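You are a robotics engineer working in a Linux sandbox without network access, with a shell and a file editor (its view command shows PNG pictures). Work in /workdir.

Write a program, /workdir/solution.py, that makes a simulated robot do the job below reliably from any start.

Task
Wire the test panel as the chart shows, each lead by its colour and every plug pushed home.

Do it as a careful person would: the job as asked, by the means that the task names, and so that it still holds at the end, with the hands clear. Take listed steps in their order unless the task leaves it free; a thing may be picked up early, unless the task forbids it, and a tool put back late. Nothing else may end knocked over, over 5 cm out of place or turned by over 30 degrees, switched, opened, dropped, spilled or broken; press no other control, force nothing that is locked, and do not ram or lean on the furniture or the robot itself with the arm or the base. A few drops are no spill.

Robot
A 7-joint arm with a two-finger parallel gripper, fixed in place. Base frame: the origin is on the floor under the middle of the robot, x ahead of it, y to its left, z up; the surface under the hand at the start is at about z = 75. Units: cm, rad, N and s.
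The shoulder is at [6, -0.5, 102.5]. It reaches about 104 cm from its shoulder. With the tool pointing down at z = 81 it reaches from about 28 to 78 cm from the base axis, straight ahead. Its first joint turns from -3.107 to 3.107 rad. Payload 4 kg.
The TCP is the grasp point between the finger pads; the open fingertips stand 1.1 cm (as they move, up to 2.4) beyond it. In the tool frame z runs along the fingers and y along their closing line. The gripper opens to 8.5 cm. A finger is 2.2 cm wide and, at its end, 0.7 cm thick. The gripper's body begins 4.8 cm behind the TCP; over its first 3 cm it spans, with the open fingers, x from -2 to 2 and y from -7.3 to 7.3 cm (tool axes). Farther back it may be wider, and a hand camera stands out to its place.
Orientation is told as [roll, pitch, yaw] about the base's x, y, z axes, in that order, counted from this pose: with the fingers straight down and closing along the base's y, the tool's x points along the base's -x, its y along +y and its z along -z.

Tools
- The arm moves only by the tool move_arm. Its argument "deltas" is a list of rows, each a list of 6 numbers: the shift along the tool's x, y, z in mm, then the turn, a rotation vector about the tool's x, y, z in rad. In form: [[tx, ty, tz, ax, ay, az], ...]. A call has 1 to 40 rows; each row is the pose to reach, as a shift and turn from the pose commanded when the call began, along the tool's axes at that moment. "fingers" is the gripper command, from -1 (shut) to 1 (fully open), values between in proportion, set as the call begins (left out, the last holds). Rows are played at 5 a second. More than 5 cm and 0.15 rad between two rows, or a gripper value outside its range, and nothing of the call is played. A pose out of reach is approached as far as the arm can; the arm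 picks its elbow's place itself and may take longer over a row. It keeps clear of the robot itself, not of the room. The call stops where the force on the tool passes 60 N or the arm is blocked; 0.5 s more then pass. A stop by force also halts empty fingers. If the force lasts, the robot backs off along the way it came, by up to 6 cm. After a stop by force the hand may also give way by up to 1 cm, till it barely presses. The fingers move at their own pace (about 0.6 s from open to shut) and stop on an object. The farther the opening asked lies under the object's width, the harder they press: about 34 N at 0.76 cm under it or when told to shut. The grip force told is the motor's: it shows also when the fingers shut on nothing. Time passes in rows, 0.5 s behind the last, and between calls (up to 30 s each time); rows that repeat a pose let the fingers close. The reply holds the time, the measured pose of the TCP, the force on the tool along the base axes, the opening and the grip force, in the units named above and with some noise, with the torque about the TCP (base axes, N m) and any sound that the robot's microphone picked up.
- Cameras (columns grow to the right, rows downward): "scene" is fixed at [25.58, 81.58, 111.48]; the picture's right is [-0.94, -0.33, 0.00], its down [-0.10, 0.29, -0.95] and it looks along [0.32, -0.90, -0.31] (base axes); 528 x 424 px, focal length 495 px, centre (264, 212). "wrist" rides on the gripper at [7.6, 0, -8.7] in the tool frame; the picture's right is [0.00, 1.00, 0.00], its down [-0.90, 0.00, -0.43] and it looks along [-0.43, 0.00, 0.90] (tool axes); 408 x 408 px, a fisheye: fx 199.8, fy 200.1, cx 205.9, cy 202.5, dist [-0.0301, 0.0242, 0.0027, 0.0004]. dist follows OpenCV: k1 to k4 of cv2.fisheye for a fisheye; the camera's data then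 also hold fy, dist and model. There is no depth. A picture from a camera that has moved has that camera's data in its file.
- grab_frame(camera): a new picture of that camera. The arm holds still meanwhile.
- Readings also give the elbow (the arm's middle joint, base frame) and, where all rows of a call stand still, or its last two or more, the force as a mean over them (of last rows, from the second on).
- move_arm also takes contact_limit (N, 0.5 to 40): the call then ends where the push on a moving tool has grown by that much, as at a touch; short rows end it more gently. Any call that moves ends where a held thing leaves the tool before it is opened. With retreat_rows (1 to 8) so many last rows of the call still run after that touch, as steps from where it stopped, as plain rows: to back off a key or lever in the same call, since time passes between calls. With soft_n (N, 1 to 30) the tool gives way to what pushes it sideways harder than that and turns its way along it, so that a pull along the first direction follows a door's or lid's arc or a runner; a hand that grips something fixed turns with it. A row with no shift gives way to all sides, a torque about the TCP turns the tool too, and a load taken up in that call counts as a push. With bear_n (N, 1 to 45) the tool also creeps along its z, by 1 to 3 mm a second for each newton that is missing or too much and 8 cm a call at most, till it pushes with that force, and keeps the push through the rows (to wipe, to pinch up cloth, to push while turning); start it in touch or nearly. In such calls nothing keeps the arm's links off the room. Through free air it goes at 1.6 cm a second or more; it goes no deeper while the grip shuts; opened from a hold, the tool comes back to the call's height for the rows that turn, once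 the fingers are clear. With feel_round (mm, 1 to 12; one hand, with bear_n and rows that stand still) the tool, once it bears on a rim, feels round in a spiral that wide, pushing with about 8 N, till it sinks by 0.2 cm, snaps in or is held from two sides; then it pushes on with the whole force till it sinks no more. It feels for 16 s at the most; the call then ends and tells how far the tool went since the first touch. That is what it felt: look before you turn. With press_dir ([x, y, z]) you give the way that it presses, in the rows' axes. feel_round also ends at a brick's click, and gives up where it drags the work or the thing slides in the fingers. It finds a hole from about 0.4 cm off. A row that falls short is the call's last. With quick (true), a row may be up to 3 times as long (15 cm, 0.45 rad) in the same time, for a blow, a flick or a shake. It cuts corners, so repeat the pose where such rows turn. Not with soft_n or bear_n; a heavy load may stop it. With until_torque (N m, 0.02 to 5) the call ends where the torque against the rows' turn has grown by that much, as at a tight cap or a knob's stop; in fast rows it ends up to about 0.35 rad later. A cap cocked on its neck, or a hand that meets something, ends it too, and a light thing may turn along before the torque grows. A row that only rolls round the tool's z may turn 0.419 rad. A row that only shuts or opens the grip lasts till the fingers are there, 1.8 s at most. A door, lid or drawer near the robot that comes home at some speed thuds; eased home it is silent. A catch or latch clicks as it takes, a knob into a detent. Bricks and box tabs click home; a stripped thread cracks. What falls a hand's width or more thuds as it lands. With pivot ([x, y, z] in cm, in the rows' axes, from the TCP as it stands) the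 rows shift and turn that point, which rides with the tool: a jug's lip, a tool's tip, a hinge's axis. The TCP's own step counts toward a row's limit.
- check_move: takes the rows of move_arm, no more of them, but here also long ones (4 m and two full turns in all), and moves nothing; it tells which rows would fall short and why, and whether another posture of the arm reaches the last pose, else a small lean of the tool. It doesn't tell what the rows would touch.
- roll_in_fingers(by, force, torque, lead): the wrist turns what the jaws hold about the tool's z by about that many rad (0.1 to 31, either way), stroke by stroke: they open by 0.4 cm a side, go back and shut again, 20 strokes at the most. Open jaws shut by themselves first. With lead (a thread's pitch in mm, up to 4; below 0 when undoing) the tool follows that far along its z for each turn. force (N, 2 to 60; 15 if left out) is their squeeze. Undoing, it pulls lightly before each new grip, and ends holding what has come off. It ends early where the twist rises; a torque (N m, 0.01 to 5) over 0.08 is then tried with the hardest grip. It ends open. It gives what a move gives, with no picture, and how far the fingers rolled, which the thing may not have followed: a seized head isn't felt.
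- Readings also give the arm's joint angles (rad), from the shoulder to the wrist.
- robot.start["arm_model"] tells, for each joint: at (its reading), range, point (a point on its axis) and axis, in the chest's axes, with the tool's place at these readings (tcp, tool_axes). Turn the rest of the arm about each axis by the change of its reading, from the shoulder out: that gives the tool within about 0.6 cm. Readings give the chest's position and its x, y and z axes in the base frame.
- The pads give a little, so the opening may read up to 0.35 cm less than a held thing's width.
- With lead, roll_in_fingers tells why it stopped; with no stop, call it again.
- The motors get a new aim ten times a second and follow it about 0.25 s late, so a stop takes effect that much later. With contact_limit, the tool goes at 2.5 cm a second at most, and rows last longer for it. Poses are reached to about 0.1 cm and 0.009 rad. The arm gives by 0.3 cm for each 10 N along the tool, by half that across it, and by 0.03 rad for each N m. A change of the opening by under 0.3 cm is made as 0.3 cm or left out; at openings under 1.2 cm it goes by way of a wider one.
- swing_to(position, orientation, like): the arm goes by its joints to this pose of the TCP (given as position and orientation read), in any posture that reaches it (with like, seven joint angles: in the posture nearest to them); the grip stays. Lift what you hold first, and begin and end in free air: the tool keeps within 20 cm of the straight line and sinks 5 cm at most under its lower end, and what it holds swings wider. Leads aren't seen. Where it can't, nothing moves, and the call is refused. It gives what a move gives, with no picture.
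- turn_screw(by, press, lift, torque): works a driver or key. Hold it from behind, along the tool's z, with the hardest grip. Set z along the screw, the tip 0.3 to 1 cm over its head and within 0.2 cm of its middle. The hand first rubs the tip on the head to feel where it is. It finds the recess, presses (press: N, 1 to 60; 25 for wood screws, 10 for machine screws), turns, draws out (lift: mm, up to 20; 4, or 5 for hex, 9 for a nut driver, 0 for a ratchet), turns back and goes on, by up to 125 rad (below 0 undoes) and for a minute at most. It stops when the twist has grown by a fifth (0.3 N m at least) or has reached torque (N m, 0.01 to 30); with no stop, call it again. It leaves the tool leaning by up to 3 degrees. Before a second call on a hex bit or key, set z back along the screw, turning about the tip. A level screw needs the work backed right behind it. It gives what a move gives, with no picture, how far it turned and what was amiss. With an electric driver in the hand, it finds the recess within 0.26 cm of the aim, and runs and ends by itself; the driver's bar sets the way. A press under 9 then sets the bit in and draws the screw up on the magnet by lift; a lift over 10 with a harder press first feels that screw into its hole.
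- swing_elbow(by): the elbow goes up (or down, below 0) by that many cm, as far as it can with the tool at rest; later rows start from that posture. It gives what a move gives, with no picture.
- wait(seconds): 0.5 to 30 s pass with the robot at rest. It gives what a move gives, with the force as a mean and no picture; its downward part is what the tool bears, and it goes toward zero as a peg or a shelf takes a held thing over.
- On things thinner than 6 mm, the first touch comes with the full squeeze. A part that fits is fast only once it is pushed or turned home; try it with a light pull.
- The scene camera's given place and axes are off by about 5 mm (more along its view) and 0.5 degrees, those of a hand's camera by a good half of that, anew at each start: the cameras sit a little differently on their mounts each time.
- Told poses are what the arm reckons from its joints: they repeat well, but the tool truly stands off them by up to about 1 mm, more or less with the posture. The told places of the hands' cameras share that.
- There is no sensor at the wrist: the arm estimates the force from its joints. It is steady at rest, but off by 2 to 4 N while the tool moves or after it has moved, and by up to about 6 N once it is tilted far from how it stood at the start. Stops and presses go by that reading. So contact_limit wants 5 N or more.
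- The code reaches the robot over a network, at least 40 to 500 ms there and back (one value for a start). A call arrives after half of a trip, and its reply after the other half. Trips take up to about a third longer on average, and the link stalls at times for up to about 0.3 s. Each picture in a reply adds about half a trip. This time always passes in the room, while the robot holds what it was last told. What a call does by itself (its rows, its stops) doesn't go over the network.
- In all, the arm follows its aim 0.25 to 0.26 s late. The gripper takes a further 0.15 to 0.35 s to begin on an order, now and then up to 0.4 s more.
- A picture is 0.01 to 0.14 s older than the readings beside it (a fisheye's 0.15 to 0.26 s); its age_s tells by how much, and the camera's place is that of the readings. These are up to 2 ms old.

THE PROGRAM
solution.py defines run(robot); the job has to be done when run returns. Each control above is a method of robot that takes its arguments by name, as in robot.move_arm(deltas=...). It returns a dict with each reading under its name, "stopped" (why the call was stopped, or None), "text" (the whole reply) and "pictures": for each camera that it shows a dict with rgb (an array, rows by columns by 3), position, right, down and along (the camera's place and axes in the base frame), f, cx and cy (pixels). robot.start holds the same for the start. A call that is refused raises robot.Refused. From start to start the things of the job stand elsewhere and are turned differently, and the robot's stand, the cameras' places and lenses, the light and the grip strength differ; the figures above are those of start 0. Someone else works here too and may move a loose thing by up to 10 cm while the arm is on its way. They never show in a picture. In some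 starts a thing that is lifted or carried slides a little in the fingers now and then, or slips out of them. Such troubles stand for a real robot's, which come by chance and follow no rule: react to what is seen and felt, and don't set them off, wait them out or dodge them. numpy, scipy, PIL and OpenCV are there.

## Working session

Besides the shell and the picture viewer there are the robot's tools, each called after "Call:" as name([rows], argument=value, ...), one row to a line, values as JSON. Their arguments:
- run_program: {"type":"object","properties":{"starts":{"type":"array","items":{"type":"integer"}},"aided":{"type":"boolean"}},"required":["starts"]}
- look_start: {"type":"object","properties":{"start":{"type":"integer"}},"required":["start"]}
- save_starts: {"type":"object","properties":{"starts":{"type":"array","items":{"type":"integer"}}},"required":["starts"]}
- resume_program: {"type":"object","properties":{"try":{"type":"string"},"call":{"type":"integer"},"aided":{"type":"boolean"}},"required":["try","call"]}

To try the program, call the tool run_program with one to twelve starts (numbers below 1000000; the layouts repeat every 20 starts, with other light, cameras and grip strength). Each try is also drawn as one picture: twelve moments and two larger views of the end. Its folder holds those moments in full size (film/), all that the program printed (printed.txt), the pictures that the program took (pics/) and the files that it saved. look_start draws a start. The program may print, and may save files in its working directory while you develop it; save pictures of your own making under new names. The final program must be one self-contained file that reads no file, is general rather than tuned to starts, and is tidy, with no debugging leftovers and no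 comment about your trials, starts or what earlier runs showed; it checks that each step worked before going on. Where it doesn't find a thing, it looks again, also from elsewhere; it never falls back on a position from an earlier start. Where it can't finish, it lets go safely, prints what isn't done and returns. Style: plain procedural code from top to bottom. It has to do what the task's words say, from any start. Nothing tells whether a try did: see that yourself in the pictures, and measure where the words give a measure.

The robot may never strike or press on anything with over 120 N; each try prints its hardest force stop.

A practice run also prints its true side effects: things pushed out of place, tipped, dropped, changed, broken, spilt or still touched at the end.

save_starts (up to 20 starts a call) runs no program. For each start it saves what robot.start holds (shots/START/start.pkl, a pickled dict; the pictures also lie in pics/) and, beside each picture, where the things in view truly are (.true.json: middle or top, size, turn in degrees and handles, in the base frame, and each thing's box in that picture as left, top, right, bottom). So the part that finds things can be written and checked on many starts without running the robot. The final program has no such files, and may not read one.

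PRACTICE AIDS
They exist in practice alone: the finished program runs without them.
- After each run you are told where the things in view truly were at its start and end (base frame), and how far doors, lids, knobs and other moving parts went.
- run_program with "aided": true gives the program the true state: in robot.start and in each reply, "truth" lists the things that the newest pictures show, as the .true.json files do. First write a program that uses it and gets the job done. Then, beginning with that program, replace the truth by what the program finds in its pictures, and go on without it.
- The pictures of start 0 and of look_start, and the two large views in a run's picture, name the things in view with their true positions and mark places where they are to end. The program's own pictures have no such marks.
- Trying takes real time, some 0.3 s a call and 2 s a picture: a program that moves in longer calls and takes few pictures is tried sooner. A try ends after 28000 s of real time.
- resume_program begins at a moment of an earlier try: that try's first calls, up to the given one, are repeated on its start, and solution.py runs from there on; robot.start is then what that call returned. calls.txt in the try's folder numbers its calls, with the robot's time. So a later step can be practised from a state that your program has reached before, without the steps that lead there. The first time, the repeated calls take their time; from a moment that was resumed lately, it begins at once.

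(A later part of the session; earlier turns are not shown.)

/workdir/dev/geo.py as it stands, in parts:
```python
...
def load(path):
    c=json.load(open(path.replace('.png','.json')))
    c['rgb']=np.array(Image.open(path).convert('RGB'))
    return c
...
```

```bash
cd /workdir; cat parts/p3_plugs.py parts/p5_motion.py
```

```text
# ---------------------------------------------------------------- finding the leads

def colour_gains(views, panel):
    """Gains that undo the hand camera's colour cast, from the bare table in front of the panel."""
    grid = plane_grid(on_panel(panel, [0, 0, -PANEL_HEIGHT]), panel["axes"], (-30, -9), (-30, 30), 1)
    wood = np.concatenate([sample(view["rgb"], project(view, grid)).reshape(-1, 3) for view in views])
    wood = wood[(wood[:, 0] < 245) & (wood[:, 0] > 90) & (wood[:, 2] < 0.85 * wood[:, 0])]
    return WOOD / np.median(wood / wood[:, :1], 0)


def colour_map(view, colour, gains):
    """For each pixel, the share of it (0 to 1) that has that lead's colour, or that is "wood"."""
    if colour in view:
        return view[colour]
    rgb = cv2.GaussianBlur(view["rgb"], (0, 0), 0.6)
    r, g, b = np.moveaxis(rgb * gains.astype(np.float32), 2, 0) + 3
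    r0, g0, b0 = np.moveaxis(cv2.medianBlur(rgb.astype(np.uint8), 41) * gains.astype(np.float32), 2, 0) + 3
    top = np.maximum(np.maximum(r, g), b) + 10
    if colour == "blue":
        share = ramp((b - r) / top, -0.1, 0.45) * ramp((b - g) / top, 0.0, 0.1)
        share *= ramp(cv2.dilate((b - np.maximum(r, g)) / top, np.ones((5, 5))), 0.17, 0.25)
    elif colour == "red":
        share = ramp(np.minimum(r - 2 * g + b, r - g) / top, 0.06, 0.45)
    elif colour == "yellow":
        ground = np.where(r0 > 240, np.clip((np.minimum(r0, g0) - b0) / r0, 0.0, 0.17), 0.17)
        share = ramp((np.minimum(r, g) - b) / top - ground, 0.04, np.where(r0 > 240, 0.22, 0.33))
        share *= ramp(g / r, 0.62, 0.72)
    elif colour == "white":
        ground = np.where(r0 > 240, np.clip(b0 / r0, 0.72, 0.95), 0.72)
        share = ramp(b / r - ground, 0.03, 0.16) * ramp(b / r, 1.45, 1.3)
        share *= np.maximum(ramp(b / b0, 0.95, 1.25), ramp(rgb[..., 2], 235, 250)) * ramp(g, 60, 100)
    else:
        share = ramp(b / r, 0.45, 0.55) * np.maximum(ramp(b / r, 0.92, 0.84), r > 240) * ramp(g / r, 0.65, 0.75)
    view[colour] = share.astype(np.float32)
    return view[colour]


def spot_plugs(view, colour, gains, panel):
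    """Plugs of that colour that lie in front of the panel or on it, the likeliest first: (score, pose)."""
    per_cm, (length, half_width, half_thick, _) = 4, PLUGS[colour]["grip"]
    origin = on_panel(panel, [0, 0, 2 * half_thick - PANEL_HEIGHT])
    grid = plane_grid(origin, panel["axes"], (-46, 12), (-62, 62), per_cm)
    pixels = project(view, grid)
    share = sample(colour_map(view, colour, gains), pixels)
    u, v = np.mgrid[-20:21, -20:21] / per_cm

    def mean_in(along, across, low, high, inner, outer):
        patch = ((along > low) & (along < high) & (abs(across) >= inner) & (abs(across) < outer)).astype(np.float32)
        return cv2.filter2D(share, -1, patch / patch.sum())

    angles, scores = np.radians(np.arange(0, 360, 15)), []
    for angle in angles:
        frame = u * np.cos(angle) + v * np.sin(angle), v * np.cos(angle) - u * np.sin(angle)
        grip = np.minimum(mean_in(*frame, -length / 2, 0, 0, half_width), mean_in(*frame, 0, length / 2, 0, half_width))
        flanks = mean_in(*frame, -1.5, 1.5, half_width + 0.5, half_width + 1.1)
        cable = mean_in(*frame, -4.6, -2.6, 0, 0.8)
        beside = mean_in(*frame, -4.6, -2.6, 1.1, 1.7)
        ahead = mean_in(*frame, 2.8, 4.4, 0, 0.8)
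        scores.append((grip - 1.5 * flanks) * (0.5 + 0.5 * np.clip((cable - beside - ahead) / 0.13, -0.8, 1)))
    best, which = np.max(scores, 0), np.argmax(scores, 0)
    best *= ramp(cv2.blur(sample(colour_map(view, "wood", gains), pixels), (29, 29)), -0.3, 0.6)
    found = []
    for i, j in np.argwhere((best == cv2.dilate(best, np.ones((13, 13)))) & (best > 0.2)):
        axes = panel["axes"] @ turn(angles[which[i, j]] * UP)
        found.append((float(best[i, j]), (grid[i, j] - half_thick * UP + axes[:, 0] * length / 2, axes)))
    return sorted(found, key=lambda item: -item[0])


def plug_model(colour):
    """A plug as convex parts, from its cable to its tip: (corner points, flat faces with their normals)."""
    def block(low, high, wide, thick, edge):
        centre, half = np.array([(low + high) / 2, 0, 0]), np.array([(high - low) / 2, wide, thick])
        signs = np.array([(a, b, c) for a in (-1, 1) for b in (-1, 1) for c in (-1, 1)])
        ball = [*np.eye(3), *(1 - np.eye(3)) / np.sqrt(2)]
        points = centre + np.concatenate([signs * (half - edge + edge * b) for b in ball])
        faces = [(centre + signs[signs[:, k] == side] * (half - 0.3 * edge), side * np.eye(3)[k])
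                 for k in range(3) for side in (-1, 1)]
        return points, faces

    def tube(x0, r0, x1, r1):
        ring = np.array([(0, np.cos(a), np.sin(a)) for a in np.arange(12) * np.pi / 6])
        return np.concatenate([ring * r0 + [x0, 0, 0], ring * r1 + [x1, 0, 0]]), []

    (length, wide, thick, edge), tip = PLUGS[colour]["grip"], PLUGS[colour]["tip"]
    back = -length - SLEEVE
    return [tube(back - 2.0, 0.18, back, 0.18), tube(back, 0.24, -length, 0.4), block(-length, 0, wide, thick, edge),
            tube(0, tip[1], tip[0], tip[1]) if PLUGS[colour]["round"] else block(0, *tip, 0.05)]


def outside(view, points, pixels):
    """How far, in pixels, each pixel lies outside the outline of a convex part (below 0 inside)."""
    hull = cv2.convexHull(project(view, points).astype(np.float32))[:, 0].astype(float)
    edges = np.roll(hull, -1, 0) - hull
    size = np.hypot(*edges.T)
    normals = edges[:, ::-1] * [1, -1] / np.maximum(size, 1e-9)[:, None]
    return (normals @ pixels.T - (normals * hull).sum(1)[:, None] - 99.0 * (size < 1e-3)[:, None]).max(0)


def place_points(pose, points):
    return pose[0] + np.asarray(points, float) @ pose[1].T


def soft_step(gap, blur):
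    return 1 / (1 + np.exp(np.clip(1.7 * gap / blur, -30, 30)))


def nudged(pose, change):
    """The plug's pose shifted along its own axes and turned about its middle."""
    axes = pose[1] @ turn(change[3:])
    return place_points(pose, change[:3] + [-1.3, 0, 0]) + 1.3 * axes[:, 0], axes


def pixels_near(view, parts, pose, margin, stride=1):
    box = project(view, place_points(pose, np.concatenate([points for points, _ in parts[1:]])))
    low = np.clip(box.min(0) - margin, 0, view["rgb"].shape[1::-1]).astype(int)
    high = np.clip(box.max(0) + margin + 1, 0, view["rgb"].shape[1::-1]).astype(int)
    pixels = np.mgrid[low[0]:high[0]:stride, low[1]:high[1]:stride].reshape(2, -1).T
    gaps = np.array([outside(view, place_points(pose, points), pixels) for points, _ in parts])
    near = gaps[1:].min(0) < margin
    return pixels[near], gaps[:, near]


def descend(errors, x, rounds):
    """Damped Gauss-Newton steps on a vector of errors."""
    now, damping = errors(x), 0.02
    for _ in range(rounds):
        slopes = np.array([(errors(x + 0.01 * step) - now) / 0.01 for step in np.eye(len(x))])
        normal = slopes @ slopes.T
        for _ in range(4):
            step = -np.linalg.solve(normal + damping * np.diag(np.diag(normal) + 1e-9), slopes @ now)
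            trial = errors(x + step)
            if trial @ trial < now @ now:
                break
            damping = 6 * damping + 0.05
        else:
            break
        gain, x, now, damping = 1 - (trial @ trial) / (now @ now), x + step, trial, damping / 5
        if gain < 2e-3:
            break
    return x, now @ now


def fit_outline(views, colour, gains, pose, slack, blurs=(4.0, 2.0)):
    """Moves a plug's model onto its colour in the pictures; `slack` is how far it may give along and
    about its axes. Returns the pose and how well the worst picture matches (1 at best)."""
    parts, slack, match = plug_model(colour), np.asarray(slack, float), 0.0

    def drawn(view, trial, pixels, blur):
        return soft_step(np.min([outside(view, place_points(trial, p), pixels) for p, _ in parts[:3]], 0), blur)

    def errors(x):
        return np.concatenate([drawn(view, nudged(pose, x * slack), pixels, blur) - seen
                               for view, pixels, seen in patches] + [0.5 * x])

    for blur in blurs:
        patches = []
        for view in views:
            pixels, gaps = pixels_near(view, parts, pose, 3.5 * blur, 2)
            if colour == "white" and blur < 3:
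                pixels = pixels[gaps[3] > 1.5]
            if len(pixels) < 30:
                return pose, 0.0
            share = cv2.GaussianBlur(colour_map(view, colour, gains), (0, 0), np.sqrt(blur ** 2 - 1))
            patches.append((view, pixels, share[pixels[:, 1], pixels[:, 0]]))
        pose = nudged(pose, slack * descend(errors, np.zeros(6), 8)[0])
        pairs = [(drawn(view, pose, pixels, blur), seen) for view, pixels, seen in patches]
        match = min(1 - ((a - b) ** 2).sum() / max((a ** 2).sum(), 1) for a, b in pairs)
    return pose, float(match)


def face_layers(view, parts, pose, pixels):
    """Each pixel's share in each flat face or round part of the plug."""
    eye = (view["at"] - pose[0]) @ pose[1]
    layers, free = [], np.ones(len(pixels))
    for points, faces in sorted(parts, key=lambda part: max(part[0][:, 0].min() - eye[0], eye[0] - part[0][:, 0].max())):
        cover = free * soft_step(outside(view, place_points(pose, points), pixels), 0.9)
        free = free - cover
        gaps = [outside(view, place_points(pose, corners), pixels) for corners, normal in faces
                if (eye - corners[0]) @ normal > 0.2] or [np.zeros(len(pixels))]
        shares = np.exp((np.min(gaps, 0) - gaps) * 0.8)
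        layers += list(cover * shares / shares.sum(0))
    return np.array(layers), free


def fit_faces(views, colour, pose, slack, veil=()):
    """Refines a plug's pose by painting its faces, each in the colour that suits best, over the ground
    around it. `veil` lists convex things that hide a part. Returns the pose and the remaining error."""
    parts, slack, cost = plug_model(colour), np.asarray(slack, float), 0.0

    def errors(x):
        trial, misses = nudged(pose, x * slack), [4.0 * x]
        for view, pixels, seen, ground, weight in patches:
            layers, free = face_layers(view, parts, trial, pixels)
            wanted, weighted = seen - free[:, None] * ground, layers * weight
            paint = np.linalg.solve(weighted @ layers.T + 1e-3 * np.eye(len(layers)), weighted @ wanted)
            miss = np.sqrt(weight)[:, None] * (wanted - layers.T @ paint) / 8
            misses.append((miss / (1 + (miss ** 2).sum(1, keepdims=True) / 9) ** 0.25).ravel())
        return np.concatenate(misses)

    for _ in range(2):
        patches = []
        for view in views:
            pixels, gaps = pixels_near(view, parts, pose, 6)
            shown = np.all([np.ones(len(pixels), bool)] + [outside(view, points, pixels) > 0.5 for points in veil], 0)
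            rim = np.zeros(view["rgb"].shape[:2], np.float32)
            rim[pixels[:, 1], pixels[:, 0]] = shown * np.exp(-gaps.min(0).clip(0) / 1.5) * (gaps.min(0) > 2.2)
            ground = cv2.GaussianBlur(view["rgb"] * rim[..., None], (0, 0), 2.5)
            ground /= cv2.GaussianBlur(rim, (0, 0), 2.5)[..., None] + 1e-9
            keep = shown & (gaps[1:].min(0) < 3.5)
            if keep.sum() < 60:
                return pose, np.inf
            at = pixels[keep, 1], pixels[keep, 0]
            weight = np.where(gaps[3, keep] < np.minimum(gaps[2, keep], 2.5), 0.25, 1.0)
            patches.append((view, pixels[keep], view["rgb"][at], ground[at], weight))
        x, cost = descend(errors, np.zeros(6), 6)
        pose, cost = nudged(pose, x * slack), cost / sum(patch[4].sum() for patch in patches)
    return pose, float(cost)


# ---------------------------------------------------------------- moving the arm

def read_pose(reply):
    return np.array(reply["position"], float), Rotation.from_euler("xyz", reply["orientation"]).as_matrix() @ TOOL_DOWN


def tool_axes(heading, lean=0.0):
    """Fingers down with the camera on the side `heading`, then leaned so that they point that way."""
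    return turn((heading + np.pi) * UP) @ turn([0, lean, 0]) @ TOOL_DOWN


def heading_of(axes):
    return np.arctan2(axes[1, 1], axes[0, 1]) + np.pi / 2


def winding(job, point, axes, near):
    """How far the hand is turned from the middle of the wrist's range, counted nearest to `near`."""
    wrist = point - 31 * axes[:, 2] - job["arm"]["points"][0]
    return near + wrap(heading_of(axes) - np.arctan2(wrist[1], wrist[0]) - near)


def note(job, reply, aim=None):
    """Keeps a reply, and with it the pose that the next rows will count from."""
    job["reply"] = reply
    measured = read_pose(reply)
    held = aim is not None and not reply["stopped"] and np.linalg.norm(turn_between(aim[1], measured[1])) < 0.08
    job["aim"] = aim if held and np.linalg.norm(aim[0] - measured[0]) < 2.0 else measured
    angles = reply["joint angles"]
    job["winding"] = winding(job, *measured, angles[6] + 0.7 * angles[4])
    job["heard"] += [word for word in ("snap", "click", "pop", "thud") if word in str(reply.get("heard"))]
    return reply


def path_to(job, start, wound, point, axes, side=None, step=4.5, swivel=0.14):
    """Poses from `start` to a pose, turning the way that the wrist allows; also the winding reached.

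    Near the end of the wrist's range `side` (1 or -1) tells which end to use.
    """
    goal = winding(job, point, axes, 0.0)
    if abs(goal) > 2.3:
        goal = winding(job, point, axes, np.pi * (side or np.sign(wound)))
    yaw = goal - wound + wrap(heading_of(axes) - heading_of(start[1]) - goal + wound)
    rest = turn_between(start[1], turn(-yaw * UP) @ axes)
    rate = max(np.linalg.norm(yaw * UP + turn(s * yaw * UP) @ rest) for s in (0, 0.5, 1))
    count = int(max(1, np.ceil(np.linalg.norm(point - start[0]) / step), np.ceil(rate / swivel)))
    shares = np.arange(1, count + 1) / count
    return [(start[0] + s * (point - start[0]), turn(s * yaw * UP) @ turn(s * rest) @ start[1]) for s in shares], goal


def rows_for(start, poses):
    return [[float(x) for x in (*(10 * (p - start[0]) @ start[1]), *(turn_between(start[1], axes) @ start[1]))]
            for p, axes in poses]


def play(job, poses, **options):
    """Runs the tool through the poses; each call turns it by well under half a turn."""
    while poses:
        count = 1
        while count < min(40, len(poses)) and np.linalg.norm(turn_between(job["aim"][1], poses[count][1])) < 2.8:
            count += 1
        reply = note(job, job["robot"].move_arm(deltas=rows_for(job["aim"], poses[:count]), **options), poses[count - 1])
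        if reply["stopped"]:
            break
        poses = poses[count:]
    return job["reply"]


def travel(job, stops, side=None, rest=0, step=4.5, **options):
    """Moves through the poses `stops` and stays `rest` rows at the last. Tells whether it got there."""
    poses, wound = [], job["winding"]
    for point, axes in stops:
        leg, wound = path_to(job, poses[-1] if poses else job["aim"], wound, point, axes, side, step)
        poses += leg
    point, axes = read_pose(play(job, poses + poses[-1:] * rest, **options))
    return np.linalg.norm(point - stops[-1][0]) < 0.6 and np.linalg.norm(turn_between(axes, stops[-1][1])) < 0.05


def look(job):
    return make_view(job["robot"].grab_frame(camera="wrist")["pictures"]["wrist"], job["mount"])


def opening(width):
    """The gripper command for an opening in cm."""
    return float(np.clip(width / 4.25 - 1, -1, 1))


def read_arm(start):
    model, chest = start["arm_model"], np.array(start["chest axes"], float).T
    return {"angles": np.array(model["at"]), "range": np.array(model["range"]),
            "points": np.array(model["point"]) @ chest.T + start["chest position"],
            "axes": np.array([unit(chest @ axis) for axis in model["axis"]]),
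            "tcp": chest @ model["tcp"] + start["chest position"], "tool": chest @ np.array(model["tool_axes"]).T}
```

```bash
cd /workdir; cat dev/main1.py dev/dbg.py dev/lib.py dev/t3.py dev/show.py dev/geo.py
```

```text
def run(robot):
    job = {"robot": robot, "arm": read_arm(robot.start), "mount": np.zeros(6), "heard": []}
    note(job, robot.start)
    try:
        panel, sc = rough_panel(make_view(robot.start["pictures"]["scene"]))
        h = np.arctan2(panel["axes"][1, 0], panel["axes"][0, 0]); s = np.sign(job["winding"])
        travel(job, [(on_panel(panel, [-6, 0, 21]), tool_axes(h + np.pi, -0.3))], rest=2)
        views = [look(job)]
        panel, sc = lock_on_panel(views[0], panel); print("lock", panel["at"], sc)
        h = np.arctan2(panel["axes"][1, 0], panel["axes"][0, 0])
        for p, dh, lean in [([0, 0, 9], np.pi, -0.6), ([0, -8 * s, 11], s * np.pi / 2, 0), ([-8, 0, 10], 0, 0), ([-3, 0, 7], 0, 0.55), ([0, 8 * s, 11], -s * np.pi / 2, 0)]:
            travel(job, [(on_panel(panel, p), tool_axes(h + dh, lean))], rest=2)
            views.append(look(job))
        panel, job["mount"], n, e = adjust([v["raw"] for v in views], panel); job["panel"] = panel
        print("panel", panel["at"], np.arctan2(panel["axes"][1, 0], panel["axes"][0, 0]), "mount", job["mount"].round(4), n, e)
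        for v in (18, -18):
            travel(job, [(on_panel(panel, [-26, v, 16]), tool_axes(h, 0))], rest=2)
            look(job)
        truth = _LOG["shots"][-1]["truth"]
        for colour in ("white", "yellow"):
            plugs = [t for t in truth + _LOG["shots"][-2]["truth"] if t["name"] == colour + " plug"]
            c = np.array(plugs[0]["centre"]); other = max((np.array(t["centre"]) for t in plugs), key=lambda o: np.linalg.norm(o - c))
            hd = np.radians(plugs[0]["yaw"] + 90); d = np.array([np.cos(hd), np.sin(hd), 0])
            if d @ (c - other) < 0: d, hd = -d, hd + np.pi
            w = np.cross(UP, d)
            for off in (-9 * w, 9 * w):
                p = c + off - 8 * d + 5 * UP
                if in_panel(panel, p)[0] > -15: p[2] = 87
                travel(job, [(job["aim"][0] * [1, 1, 0] + 87 * UP, job["aim"][1]), (p * [1, 1, 0] + 87 * UP, tool_axes(hd, 0.1)), (p, tool_axes(hd, 0.1))], rest=2, fingers=1.0)
                look(job)
        p, R = job["aim"]
        travel(job, [(on_panel(panel, [-20, 0, 16]), R)])
        p, R = job["aim"]; q = np.array(job["reply"]["joint angles"])
        goal = (on_panel(panel, [5, 14, 2.5]), tool_axes(h + np.pi, -0.7))
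        for side in (1, -1):
            leg, _ = path_to(job, job["aim"], job["winding"], *goal, side, 20, 0.5)
            r = robot.check_move(deltas=rows_for(job["aim"], leg)); print(side, {k: v for k, v in r.items()})
        e = [float(x) for x in Rotation.from_matrix(R @ TOOL_DOWN).as_euler("xyz")]
        note(job, robot.swing_to(position=[float(x) for x in p], orientation=e, like=[float(x) for x in q + [0.3, 0, 0.5, 0, -0.3, 0, 0]]))
        note(job, robot.swing_elbow(by=5))
    finally:
        dump()


# ---- development only
import pickle as _pickle
_LOG = {"shots": [], "events": []}
_look, _note = look, note


def look(job):
    reply = job["robot"].grab_frame(camera="wrist")
    c = dict(reply["pictures"]["wrist"]); c["truth"] = reply.get("truth"); c["pose"] = read_pose(job["reply"])
    c["width"] = job["reply"]["width"]; c["mount"] = job["mount"]; c["panel"] = job.get("panel"); c["time"] = job["reply"]["time"]
    _LOG["shots"].append(c)
    print("   [shot %d]" % (len(_LOG["shots"]) - 1))
    view = make_view(c, job["mount"]); view["n"] = len(_LOG["shots"]) - 1
    return view


def note(job, reply, aim=None):
    _note(job, reply, aim)
    job["calls"] = job.get("calls", 0) + 1
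    print("   t%.1f" % reply["time"], reply["position"], np.round(reply["orientation"], 2), "F", reply["contact_force"], "w", reply["width"],
          "q", np.round(reply["joint angles"], 2), "el", reply["elbow"][2], reply.get("heard") or "", str(reply["stopped"] or "")[:70])
    return reply


def dump():
    _pickle.dump(_LOG["shots"], open("shots.pkl", "wb"))
import glob,pickle,json,sys,time
from geo import save,montage
for f in sorted(glob.glob('/workdir/parts/p*.py')): exec(compile(open(f).read(),f,'exec'))
def start(i): return pickle.load(open(f'/workdir/shots/{i}/start.pkl','rb'))
def rundir(n): return glob.glob(f'/workdir/runs/{n:03d}_*')[0]
from lib import *
def overlay(v,colour,pose,g,h=45,k=4):
    c=project(v,place_points(pose,[-1.3,0,0])); x0,y0=(c-h).astype(int)
    M=np.float32([[k,0,-x0*k+(k-1)/2],[0,k,-y0*k+(k-1)/2]])
    a=cv2.warpAffine(v['rgb'],M,(2*h*k,2*h*k),flags=cv2.INTER_CUBIC).clip(0,255).astype(np.uint8)
    b=cv2.warpAffine(np.dstack([colour_map(v,colour,g)*255]*3),M,(2*h*k,2*h*k)).clip(0,255).astype(np.uint8)
    eye=(v['at']-pose[0])@pose[1]; a2=a.copy()
    for pts,faces in plug_model(colour):
        for part in [f for f,n in faces if (eye-f[0])@n>0] or [pts]:
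            u=(project(v,place_points(pose,part))-[x0,y0])*k+(k-1)/2
            cv2.polylines(a2,[np.round(cv2.convexHull(u.astype(np.float32))).astype(int)],True,(255,0,255))
    return a2,b
def centre(colour,q):
    L=PLUGS[colour]; return place_points(q,[(L['tip'][0]-L['grip'][0]-SLEEVE)/2,0,0])
def eul(q): return np.degrees(Rotation.from_matrix(q[1]).as_euler('xyz')).round(1)
if __name__=='__main__':
  ims=[]
  for s in (9,10,3,1):
    sh=pickle.load(open(f'runs/008_start{s}/shots.pkl','rb')); P=sh[-1]['panel']
    V=[make_view(c,sh[-1]['mount']) for c in sh]; g=colour_gains(V[:8],P)
    T={(t['name'],tuple(t['centre'])):t for c in sh for t in c['truth'] if 'plug' in t['name']}
    print('start',s,g.round(3))
    for colour in PLUGS:
        out=[]
        for i in (6,7):
            for sc,p in spot_plugs(V[i],colour,g,P)[:3]:
                c=place_points(p,[-1.25,0,0]); t=min((t for t in T.values() if colour in t['name']),key=lambda t:np.linalg.norm(c-t['centre']))
                out.append(f"{i}:{sc:.2f}/{np.linalg.norm(c-t['centre']):.1f}")
        print('  ',colour,*out)
    for colour,ii in (('white',(8,9)),('yellow',(10,11))):
        c0=np.mean([V[i]['at'] for i in ii],0); vs=[V[i] for i in ii]
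        cands=[p for i in (6,7) for sc,p in spot_plugs(V[i],colour,g,P)[:2]]
        p=min(cands,key=lambda p:np.linalg.norm(p[0]-c0)); t0=time.time()
        p,m=fit_outline(vs,colour,g,p,[1,1,1,.01,.5,.5])
        for roll in (0,1.57):
            q,cost=fit_faces(vs,colour,(p[0],p[1]@turn([roll,0,0])),[.5,.5,.5,.7,.3,.3])
            c=centre(colour,q); t=min((t for t in T.values() if colour in t['name']),key=lambda t:np.linalg.norm(c-t['centre']))
            print('     fit',colour,round(m,2),round(cost,2),((c-t['centre'])@p[1]).round(2),eul(q),t['yaw'],t['tilt'],round(time.time()-t0,1))
            if roll==0 and s in (9,1):
                for i in ii: ims+=overlay(V[i],colour,q,g,35,3)
  save('pics/a.png',montage(ims,8))
import sys,glob,pickle; sys.path.insert(0,'dev')
from geo import *
run=glob.glob(f'runs/{int(sys.argv[1]):03d}_*')[0]
sh=pickle.load(open(run+'/shots.pkl','rb'))
idx=eval(sys.argv[2]) if len(sys.argv)>2 else range(len(sh))
ims=[]
for i in idx:
    im=sh[i]['rgb']
    if im.shape[1]>408: im=(255*(im[8:416,0:408]/255)**0.7).astype(np.uint8)
    im=im.copy(); cv2.putText(im,str(i),(2,14),0,.5,(255,255,0)); ims.append(im)
save('pics/a.png',montage(ims,int(sys.argv[3]) if len(sys.argv)>3 else 4))
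import json, numpy as np, cv2
from PIL import Image
def load(path):
    c=json.load(open(path.replace('.png','.json')))
    c['rgb']=np.array(Image.open(path).convert('RGB'))
    return c
def cam_axes(c):
    R=np.array([c['right'],c['down'],c['along']],float)
    u,_,vt=np.linalg.svd(R); return u@vt
def project(c,P):
    P=np.asarray(P,float)
    q=(P-np.array(c['position']))@cam_axes(c).T
    if c.get('model')=='fisheye':
        r=np.hypot(q[...,0],q[...,1])+1e-12
        t=np.arctan2(r,q[...,2]); k=c['dist']; t2=t*t
        d=t*(1+t2*(k[0]+t2*(k[1]+t2*(k[2]+t2*k[3]))))
        return np.stack([c['cx']+c['f']*d*q[...,0]/r,c['cy']+c['fy']*d*q[...,1]/r],-1)
    return np.stack([c['cx']+c['f']*q[...,0]/q[...,2],c['cy']+c['f']*q[...,1]/q[...,2]],-1)
def rays(c,uv):
    uv=np.asarray(uv,float)
    x=(uv[...,0]-c['cx'])/c['f']; y=(uv[...,1]-c['cy'])/c.get('fy',c['f'])
    if c.get('model')=='fisheye':
        d=np.hypot(x,y)+1e-12; t=d.copy(); k=c['dist']
        for _ in range(10):
            t2=t*t; t=d/(1+t2*(k[0]+t2*(k[1]+t2*(k[2]+t2*k[3]))))
        v=np.stack([np.sin(t)*x/d,np.sin(t)*y/d,np.cos(t)],-1)
    else:
        v=np.stack([x,y,np.ones_like(x)],-1); v/=np.linalg.norm(v,axis=-1,keepdims=True)
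    return v@cam_axes(c)
def on_plane(c,uv,z):
    v=rays(c,uv); p=np.array(c['position'])
    return p+v*((z-p[2])/v[...,2])[...,None]
def ortho(c,x0,x1,y0,y1,z,s):
    """up = +x, left = +y"""
    xs=np.arange(x1,x0,-1/s); ys=np.arange(y1,y0,-1/s)
    X,Y=np.meshgrid(xs,ys,indexing='ij')
    uv=project(c,np.stack([X,Y,np.full_like(X,z)],-1)).astype(np.float32)
    return cv2.remap(c['rgb'],uv[...,0]-0.5,uv[...,1]-0.5,cv2.INTER_CUBIC)
def grid(im,x0,x1,y0,y1,s,step=5):
    im=im.copy()
    for x in np.arange(np.ceil(x0/step)*step,x1,step):
        r=int(round((x1-x)*s)); cv2.line(im,(0,r),(12,r),(255,0,255),1); cv2.putText(im,f'{x:g}',(14,r+4),0,0.4,(255,0,255))
    for y in np.arange(np.ceil(y0/step)*step,y1,step):
        r=int(round((y1-y)*s)); cv2.line(im,(r,0),(r,12),(255,0,255),1); cv2.putText(im,f'{y:g}',(r-8,24),0,0.4,(255,0,255))
    return im
def save(p,im): Image.fromarray(np.clip(im,0,255).astype(np.uint8)).save(p)
def montage(ims,n):
    h=max(i.shape[0] for i in ims); w=max(i.shape[1] for i in ims)
    M=np.zeros((h*((len(ims)+n-1)//n),w*n,3),np.uint8)
    for k,i in enumerate(ims): M[k//n*h:k//n*h+i.shape[0],k%n*w:k%n*w+i.shape[1]]=i
    return M
```

View /workdir/start0/pics/000_scene.png

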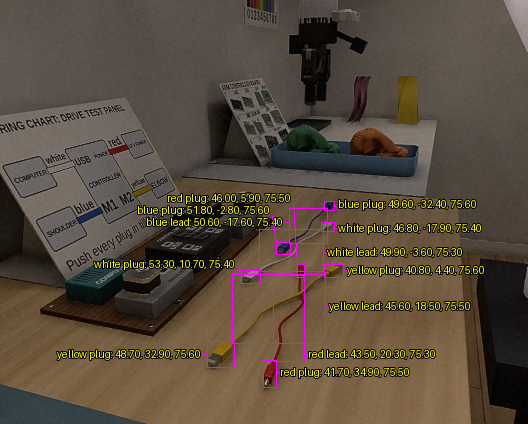

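```bash
cd /workdir; cat dev/base.py; ls runs/008_start1 runs/005_start0; python3 dev/show.py 5; python3 - <<'E'
import json
print(json.dumps(json.load(open('shots/0/pics/000_scene.true.json')))[:3000])
E
```

```text
import numpy as np, cv2, time, pickle
from scipy.spatial.transform import Rotation as Rot
R0=np.diag([-1.,1.,-1.])
def pose(r):
    return np.array(r['position'],float), Rot.from_euler('xyz',r['orientation']).as_matrix()@R0
def rz(a): return Rot.from_rotvec([0,0,a]).as_matrix()
def ry(a): return Rot.from_rotvec([0,a,0]).as_matrix()
def rx(a): return Rot.from_rotvec([a,0,0]).as_matrix()
S={}
def goto(robot,p,R,step=4.0,astep=0.14,hold=0,**kw):
    p0,Ra=pose(S['r'])
    d=Ra.T@(np.array(p,float)-p0); w=Rot.from_matrix(Ra.T@R).as_rotvec()
    n=int(max(1,np.ceil(np.linalg.norm(d)/step),np.ceil(np.linalg.norm(w)/astep)))
    rows=[[*(d*10*k/n),*(w*k/n)] for k in range(1,n+1)]
    rows+=[rows[-1]]*hold
    rows=[[float(v) for v in r] for r in rows]
    r=robot.move_arm(deltas=rows,**kw); S['r']=r
    print('goto',np.round(p,2),'->',r['position'],r['orientation'],r['contact_force'],r['width'],r['stopped'],list(r.get('pictures',{}) or {}),r['joint angles'])
    return r
class Arm:
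    def __init__(s,start):
        m=start['arm_model']; C=np.array(start['chest axes']).T; c=np.array(start['chest position'])
        s.q0=np.array(m['at']); s.lim=np.array(m['range'])
        s.pt=np.array(m['point'])@C.T+c; s.ax=np.array(m['axis'])@C.T; s.ax/=np.linalg.norm(s.ax,axis=1,keepdims=True)
        s.p=C@np.array(m['tcp'])+c; s.R=C@np.array(m['tool_axes']).T
    def fk(s,q):
        R=np.eye(3); t=np.zeros(3); pts=[]; axs=[]
        for i in range(7):
            pts.append(R@s.pt[i]+t); axs.append(R@s.ax[i])
            Q=cv2.Rodrigues(s.ax[i]*(q[i]-s.q0[i]))[0]
            t=t+R@(s.pt[i]-Q@s.pt[i]); R=R@Q
        return R@s.p+t,R@s.R,np.array(pts),np.array(axs)
    def ik(s,p,R,q,it=60):
        q=np.array(q,float)
        for _ in range(it):
            p1,R1,pts,axs=s.fk(q)
            e=np.r_[(p-p1)/30,Rot.from_matrix(R@R1.T).as_rotvec()]
            if np.abs(e).max()<1e-4: break
            J=np.vstack([np.cross(axs,p1-pts).T/30,axs.T])
            dq=J.T@np.linalg.solve(J@J.T+1e-4*np.eye(6),e)
            q+=dq*min(1,0.4/np.abs(dq).max())
        return q,np.abs(e).max()
def euler(R): return [float(v) for v in Rot.from_matrix(R@R0.T).as_euler('xyz')]
def swing(robot,p,R,like=None):
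    kw={} if like is None else dict(like=[float(v) for v in like])
    r=robot.swing_to(position=[float(v) for v in p],orientation=euler(R),**kw); S['r']=r
    print('swing',np.round(p,2),'->',r['position'],r['orientation'],r['stopped'],r['joint angles'],r['time'])
    return r
def shot(robot,cam='wrist'):
    r=robot.grab_frame(camera=cam); c=dict(r['pictures'][cam]); c['pose']=pose(S['r']); c['cam']=cam; c['truth']=r.get('truth')
    S.setdefault('shots',[]).append(c); return c
def dump(): pickle.dump(S.get('shots'),open('shots.pkl','wb'))
def tool_for(d,n,a):
    z=-np.cos(a)*n+np.sin(a)*d; x=np.sin(a)*n+np.cos(a)*d
    return np.c_[x,np.cross(z,x),z]
def wait(robot,s=0.5):
    r=robot.wait(seconds=s); S['r']=r; print('wait',r['position'],r['orientation'],r['contact_force'],r['width'],r['grip_force']); return r
def tr(c,name): 
    for t in c['truth']:
        if t['name']==name: print('   ',t)
UP=np.array([0,0,1.])
runs/005_start0:
calls.txt
film
film.png
pics
printed.txt
shots.pkl
solution.py

runs/008_start1:
calls.txt
film
film.png
pics
printed.txt
shots.pkl
solution.py
{"time_s": 0.0, "things": [{"name": "blue lead", "centre": [50.6, -17.6, 75.4], "corners": [[49.7, -30.1, 75.6], [49.7, -30.1, 75.6], [51.6, -5.0, 75.6], [51.6, -5.0, 75.6]], "top_z": 75.7, "box": [289, 208, 327, 243]}, {"name": "blue plug", "centre": [51.8, -2.8, 75.6], "size": [1.5, 1.2, 4.9], "yaw": -4.0, "tilt": 90, "foot_top_z": [75.0, 76.2], "box": [276, 242, 290, 254]}, {"name": "blue plug", "centre": [49.6, -32.4, 75.6], "size": [1.5, 1.2, 4.9], "yaw": -4.0, "tilt": 90, "foot_top_z": [75.0, 76.2], "box": [324, 201, 334, 210]}, {"name": "yellow lead", "centre": [45.6, 18.5, 75.5], "corners": [[41.7, 6.5, 75.6], [41.7, 6.5, 75.6], [48.4, 30.7, 75.6], [48.4, 30.7, 75.6]], "top_z": 75.7, "box":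 [232, 274, 325, 343]}, {"name": "yellow plug", "centre": [48.7, 32.9, 75.6], "size": [1.5, 1.2, 4.9], "yaw": -8.0, "tilt": 90, "foot_top_z": [75.0, 76.2], "box": [207, 341, 234, 367]}, {"name": "yellow plug", "centre": [40.8, 4.4, 75.6], "size": [1.5, 1.2, 4.9], "yaw": -21.0, "tilt": 90, "foot_top_z": [75.0, 76.2], "box": [324, 264, 343, 277]}, {"name": "white lead", "centre": [49.9, -3.6, 75.3], "corners": [[47.2, -15.9, 75.4], [47.2, -15.9, 75.4], [52.8, 8.7, 75.4], [52.8, 8.7, 75.4]], "top_z": 75.5, "box": [259, 229, 323, 271]}, {"name": "white plug", "centre": [53.3, 10.7, 75.4], "size": [1.6, 0.9, 4.5], "yaw": -13.0, "tilt": 90, "foot_top_z": [75.0, 75.9], "box": [241, 270, 260, 283]}, {"name": "white plug", "centre": [46.8, -17.9, 75.4], "size": [1.6, 0.9, 4.5], "yaw": -13.0, "tilt": 90, "foot_top_z": [75.0, 75.9], "box": [321, 222, 334, 231]}, {"name": "red lead", "centre": [43.5, 20.3, 75.3], "corners": [[41.9, 32.8, 75.5], [45.5, 7.9, 75.5], [45.5, 7.9, 75.5], [41.9, 32.8, 75.5]], "top_z": 75.6, "box": [273, 275, 304, 361]}, {"name": "red plug", "centre": [41.7, 34.9, 75.5], "size": [1.1, 1.1, 4.6], "yaw": 6.0, "tilt": 90, "foot_top_z": [75.0, 76.1], "box": [263, 360, 276, 387]}, {"name": "red plug", "centre": [46.0, 5.9, 75.5], "size": [1.1, 1.1, 4.6], "yaw": 13.0, "tilt": 90, "foot_top_z": [75.0, 76.1], "box": [297, 264, 304, 277]}]}
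```

View /workdir/pics/a.png

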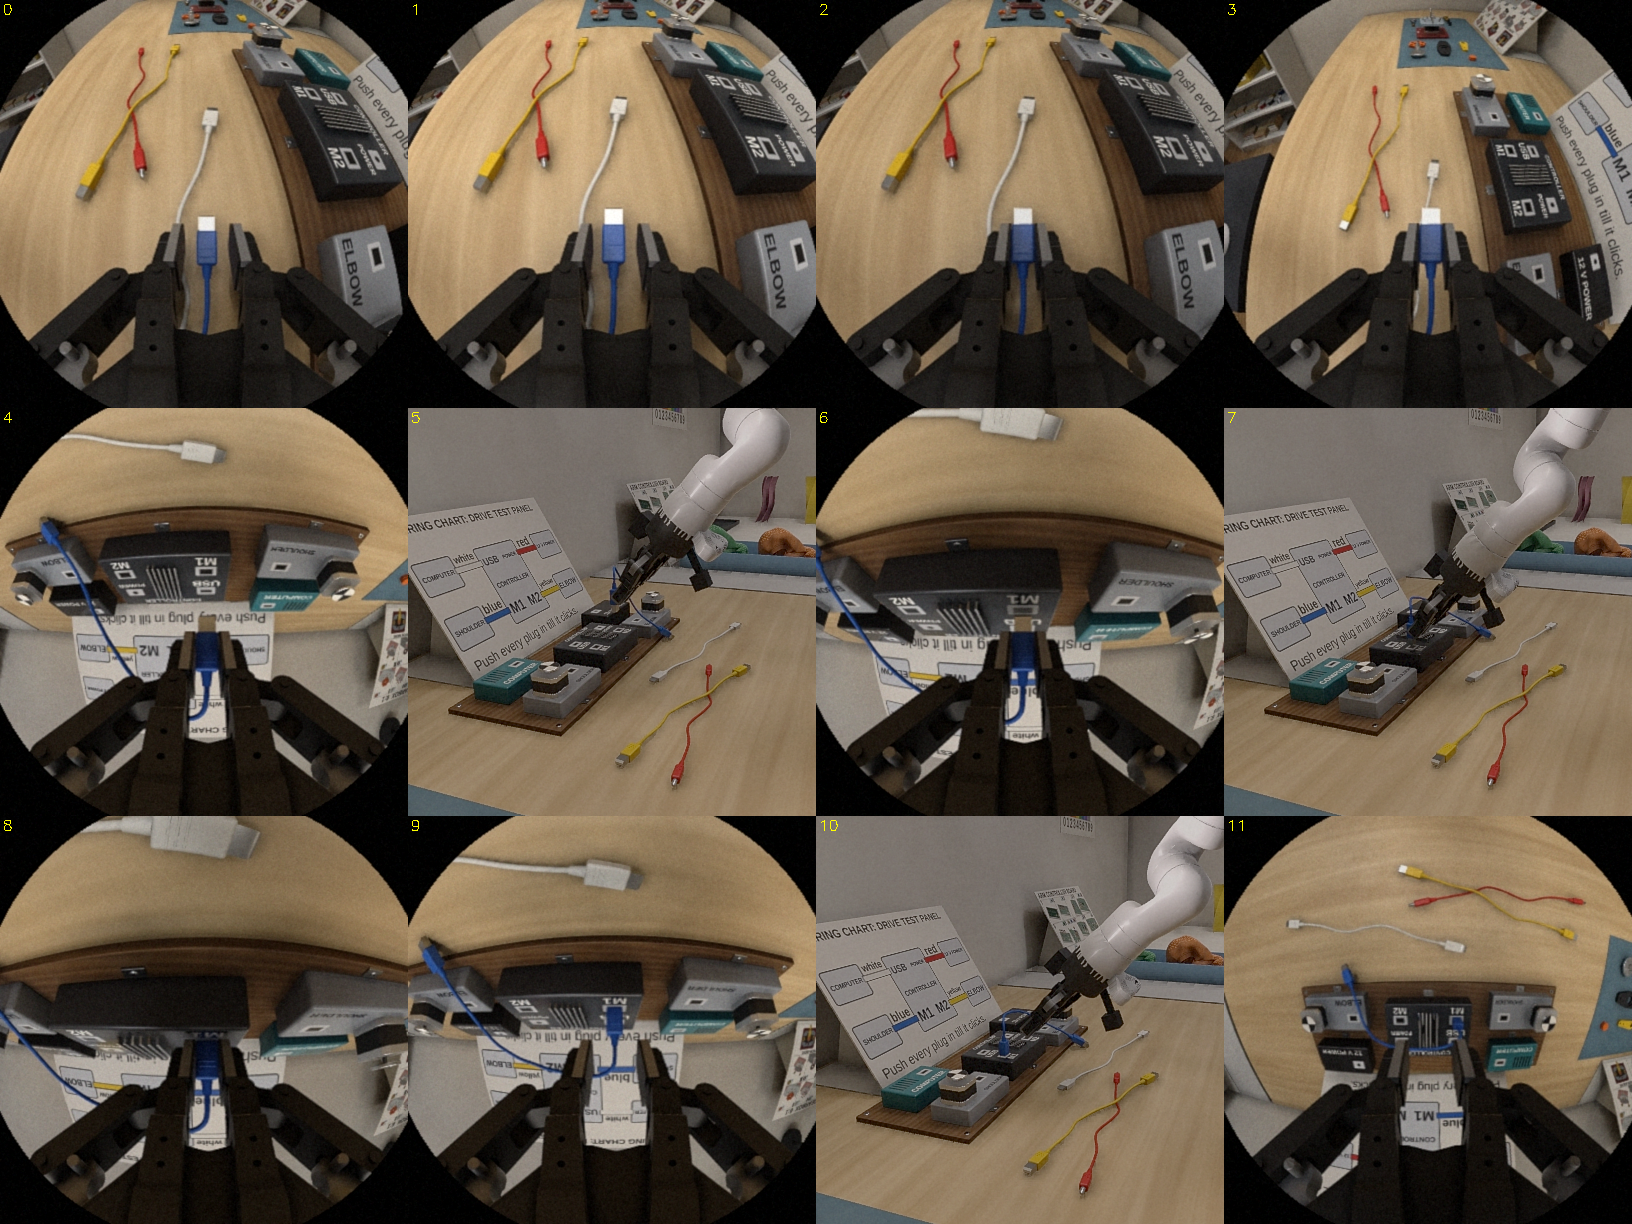

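```bash
cd /workdir; cat runs/005_start0/solution.py | tail -70; cat runs/005_start0/printed.txt | cut -c1-260 | head -70
```

```text
class Arm:
    def __init__(s,start):
        m=start['arm_model']; C=np.array(start['chest axes']).T; c=np.array(start['chest position'])
        s.q0=np.array(m['at']); s.lim=np.array(m['range'])
        s.pt=np.array(m['point'])@C.T+c; s.ax=np.array(m['axis'])@C.T; s.ax/=np.linalg.norm(s.ax,axis=1,keepdims=True)
        s.p=C@np.array(m['tcp'])+c; s.R=C@np.array(m['tool_axes']).T
    def fk(s,q):
        R=np.eye(3); t=np.zeros(3); pts=[]; axs=[]
        for i in range(7):
            pts.append(R@s.pt[i]+t); axs.append(R@s.ax[i])
            Q=cv2.Rodrigues(s.ax[i]*(q[i]-s.q0[i]))[0]
            t=t+R@(s.pt[i]-Q@s.pt[i]); R=R@Q
        return R@s.p+t,R@s.R,np.array(pts),np.array(axs)
    def ik(s,p,R,q,it=60):
        q=np.array(q,float)
        for _ in range(it):
            p1,R1,pts,axs=s.fk(q)
            e=np.r_[(p-p1)/30,Rot.from_matrix(R@R1.T).as_rotvec()]
            if np.abs(e).max()<1e-4: break
            J=np.vstack([np.cross(axs,p1-pts).T/30,axs.T])
            dq=J.T@np.linalg.solve(J@J.T+1e-4*np.eye(6),e)
            q+=dq*min(1,0.4/np.abs(dq).max())
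        return q,np.abs(e).max()
def euler(R): return [float(v) for v in Rot.from_matrix(R@R0.T).as_euler('xyz')]
def swing(robot,p,R,like=None):
    kw={} if like is None else dict(like=[float(v) for v in like])
    r=robot.swing_to(position=[float(v) for v in p],orientation=euler(R),**kw); S['r']=r
    print('swing',np.round(p,2),'->',r['position'],r['orientation'],r['stopped'],r['joint angles'],r['time'])
    return r
def shot(robot,cam='wrist'):
    r=robot.grab_frame(camera=cam); c=dict(r['pictures'][cam]); c['pose']=pose(S['r']); c['cam']=cam; c['truth']=r.get('truth')
    S.setdefault('shots',[]).append(c); return c
def dump(): pickle.dump(S.get('shots'),open('shots.pkl','wb'))
def tool_for(d,n,a):
    z=-np.cos(a)*n+np.sin(a)*d; x=np.sin(a)*n+np.cos(a)*d
    return np.c_[x,np.cross(z,x),z]
def wait(robot,s=0.5):
    r=robot.wait(seconds=s); S['r']=r; print('wait',r['position'],r['orientation'],r['contact_force'],r['width'],r['grip_force']); return r
def tr(c,name): 
    for t in c['truth']:
        if t['name']==name: print('   ',t)
UP=np.array([0,0,1.])
def run(robot):
    S['r']=robot.start; arm=Arm(robot.start)
    a=np.radians(50); yaw=np.radians(86); d=np.array([np.cos(yaw),np.sin(yaw),0])
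    front=np.array([51.8,-2.8,75.6])+1.25*d
    R=tool_for(d,UP,a)
    L=front-(0.3+2.2*np.cos(a))*d; L[2]=75.1
    p=L-R@[-1.1,0,2.35]
    q,e=arm.ik(p+8*UP,R,[0,0.6,0,1.4,0,1.2,1.57]); print(q,e)
    swing(robot,p+8*UP,R,q)
    goto(robot,p+2*UP,R,fingers=-0.35); wait(robot); wait(robot); wait(robot); shot(robot)
    r=goto(robot,p-0.8*UP,R,step=0.2,contact_limit=6); print(r['text']); wait(robot)
    pt=pose(S['r'])[0]; print('touch dz',pt-p)
    goto(robot,[p[0],p[1],pt[2]+0.2],R); wait(robot); shot(robot)
    r=robot.move_arm(deltas=[[0]*6]*5,fingers=-1); S['r']=r; print(r['text'])
    pg,Rg=pose(r); hold=Rg.T@(front-pg); print('hold',hold)
    tr(shot(robot),'blue plug')
    goto(robot,pg+12*UP,R); wait(robot); tr(shot(robot),'blue plug')
    Ri=tool_for(-UP,np.array([-1.,0,0]),a)
    sock=np.array([64.57,11.23,79.45])
    pi=sock-Ri@hold
    goto(robot,pi+[-4,0,8],Ri,astep=0.1); wait(robot); tr(shot(robot),'blue plug'); shot(robot,'scene')
    goto(robot,pi+1.7*UP,Ri,step=2); wait(robot); tr(shot(robot),'blue plug'); shot(robot,'scene')
    r=robot.move_arm(deltas=[[0]*6]*3,bear_n=25,feel_round=5,press_dir=[float(v) for v in Ri.T@-UP]); S['r']=r; print(r['text'])
    wait(robot); print('left',pose(S['r'])[0]-pi); tr(shot(robot),'blue plug')
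    r=robot.move_arm(deltas=[[0]*6]*4,fingers=-0.35); S['r']=r; print(r['text'])
    p,R=pose(r); goto(robot,p-6*R[:,2],R); wait(robot); tr(shot(robot),'blue plug'); shot(robot,'scene')
    goto(robot,[58,7,100],R0); wait(robot); tr(shot(robot),'blue plug')
    dump()
[-0.75048938  0.9013098  -0.30557789  1.57329185 -0.5781526   1.18463186
  2.36723836] 6.80139356484292e-05
swing [51.69 -4.35 85.45] -> [51.69, -4.37, 85.44] [0.002, 0.878, -1.637] None [-0.775, 0.913, -0.347, 1.569, -0.55, 1.175, 2.346] 14.6
goto [51.69 -4.35 79.45] -> [51.67, -4.34, 79.48] [-0.007, 0.869, -1.652] [-2.1, -3.1, 0.0] 2.79 None [] [-0.759, 1.018, -0.323, 1.576, -0.557, 1.082, 2.414]
wait [51.68, -4.34, 79.49] [-0.007, 0.869, -1.652] [-2.1, -3.1, 0.0] 2.79 0.1
wait [51.67, -4.34, 79.48] [-0.007, 0.869, -1.652] [-2.1, -3.2, 0.0] 2.79 0.1
wait [51.67, -4.34, 79.49] [-0.007, 0.869, -1.652] [-2.1, -3.1, -0.1] 2.79 0.0
goto [51.69 -4.35 76.65] -> [51.66, -4.44, 77.63] [-0.002, 0.872, -1.64] [-1.0, -2.1, 2.6] 2.79 stopped in row 13: the force on the tool changed by as much as was asked; the commanded pose now lies on the row's line, as far along as the tool got [] [-0.761, 1.
time: 22.6
position: [51.66, -4.44, 77.63]
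orientation: [-0.002, 0.872, -1.64]
contact_force: [-1.0, -2.1, 2.6]
moment: [0.56, -0.08, -0.19]
width: 2.79
grip_force: 0.2
joint angles: [-0.761, 1.059, -0.325, 1.564, -0.548, 1.061, 2.436]
elbow: [32.09, -25.71, 123.2]
joints allow a turn about the tool's z of: [5.934, -1.92]
chest position: [0.0, -0.0, 102.48]
chest axes: [[1.0, 0.0, 0.0], [0.0, 1.0, 0.0], [0.0, 0.0, 1.0]]
stopped in row 13: the force on the tool changed by as much as was asked; the commanded pose now lies on the row's line, as far along as the tool got
wait [51.65, -4.44, 77.63] [0.0, 0.871, -1.639] [-0.9, -1.7, 2.5] 2.79 0.1
touch dz [-0.04137028 -0.08652262  0.17680023]
goto [51.69 -4.35 77.83] -> [51.75, -4.29, 77.75] [0.002, 0.871, -1.637] [-0.5, -1.7, -0.2] 2.79 None [] [-0.759, 1.056, -0.326, 1.567, -0.55, 1.058, 2.435]
wait [51.76, -4.3, 77.77] [0.002, 0.871, -1.637] [-0.5, -1.6, -0.3] 2.79 0.1
time: 27.6
position: [51.75, -4.3, 77.77]
orientation: [0.002, 0.871, -1.637]
contact_force: [-0.5, -1.6, -0.3]
mean force: [-0.53, -1.61, -0.25]
moment: [0.56, -0.26, -0.12]
width: 1.48
grip_force: 33.6
joint angles: [-0.759, 1.056, -0.326, 1.567, -0.55, 1.058, 2.435]
elbow: [32.11, -25.59, 123.4]
joints allow a turn about the tool's z of: [5.934, -1.92]
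chest position: [0.0, -0.0, 102.48]
chest axes: [[1.0, 0.0, 0.0], [0.0, 1.0, 0.0], [0.0, 0.0, 1.0]]
hold [ 0.11118675 -0.05183316  3.50120487]
    {'name': 'blue plug', 'centre': [51.9, -2.8, 75.6], 'size': [1.5, 1.2, 4.9], 'yaw': -4.0, 'tilt': 90, 'foot_top_z': [75.0, 76.2]}
    {'name': 'blue plug', 'centre': [49.6, -32.4, 75.6], 'size': [1.5, 1.2, 4.9], 'yaw': -4.0, 'tilt': 90, 'foot_top_z': [75.0, 76.2]}
goto [51.75 -4.3  89.77] -> [51.69, -4.31, 89.86] [0.002, 0.871, -1.637] [-2.0, -1.7, -1.3] 1.48 None [] [-0.782, 0.831, -0.363, 1.555, -0.546, 1.241, 2.283]
wait [51.69, -4.31, 89.81] [0.002, 0.871, -1.637] [-2.0, -1.8, -1.2] 1.48 33.6
    {'name': 'blue plug', 'centre': [51.8, -2.8, 87.7], 'size': [1.5, 1.2, 4.9], 'yaw': -4.0, 'tilt': 90, 'foot_top_z': [87.1, 88.3]}
    {'name': 'blue plug', 'centre': [49.8, -29.1, 75.8], 'size': [1.5, 1.2, 4.9], 'yaw': -4.0, 'tilt': 80, 'foot_top_z': [74.8, 76.8]}
goto [58.4  11.28 90.2 ] -> [58.51, 11.29, 90.25] [0.007, -0.694, -0.009] [-2.2, -1.3, -0.3] 1.52 None [] [0.759, 0.476, 0.578, 2.155, 0.482, -0.108, 2.316]
wait [58.51, 11.26, 90.24] [0.007, -0.693, -0.011] [-2.3, -1.1, -0.5] 1.52 33.8
    {'name': 'blue plug', 'centre': [60.7, 11.2, 88.7], 'size': [1.5, 1.2, 4.9], 'yaw': 89.0, 'tilt': 1, 'foot_top_z': [86.2, 91.2]}
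    {'name': 'blue plug', 'centre': [58.6, -6.4, 76.8], 'size': [1.5, 1.2, 4.9], 'yaw': -37.0, 'tilt': 53, 'foot_top_z': [74.7, 78.8]}
goto [62.4  11.28 83.9 ] -> [62.43, 11.23, 83.91] [0.0, -0.704, 0.004] [-1.7, -0.2, 1.7] 1.52 None [] [0.682, 0.693, 0.55, 2.093, 0.417, -0.274, 2.339]
wait [62.4, 11.25, 83.94] [0.0, -0.704, 0.004] [-1.7, -0.3, 1.6] 1.52 33.8
    {'name': 'blue plug', 'centre': [64.6, 11.3, 82.4], 'size': [1.5, 1.2, 4.9], 'yaw': 90.0, 'tilt': 0, 'foot_top_z': [80.0, 84.9]}
    {'name': 'blue plug', 'centre': [57.8, -6.8, 76.6], 'size': [1.5, 1.2, 4.9], 'yaw': -57.0, 'tilt': 57, 'foot_top_z': [74.7, 78.5]}
time: 43.1
position: [62.28, 11.26, 82.01]
orientation: [-0.002, -0.775, 0.003]
contact_force: [-4.0, -0.2, 1.8]
mean force: [-5.34, -0.66, 10.4]
moment: [0.15, -0.37, 0.2]
width: 1.48
grip_force: 34.0
joint angles: [0.768, 0.803, 0.653, 2.159, 0.309, -0.473, 2.356]
elbow: [28.39, 20.71, 131.5]
joints allow a turn about the tool's z of: [6.283, -2.618]
the tool went since the first touch: [-0.13, 0.0, -1.06]
chest position: [0.0, -0.0, 102.48]
chest axes: [[1.0, 0.0, 0.0], [0.0, 1.0, 0.0], [0.0, 0.0, 1.0]]
heard: snap
stopped in row 3: it sank and bears again, or is held from two sides; the commanded pose is now the measured one
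wait [62.28, 11.26, 82.01] [0.0, -0.775, 0.003] [-3.6, -0.3, 1.3] 1.48 33.3
```

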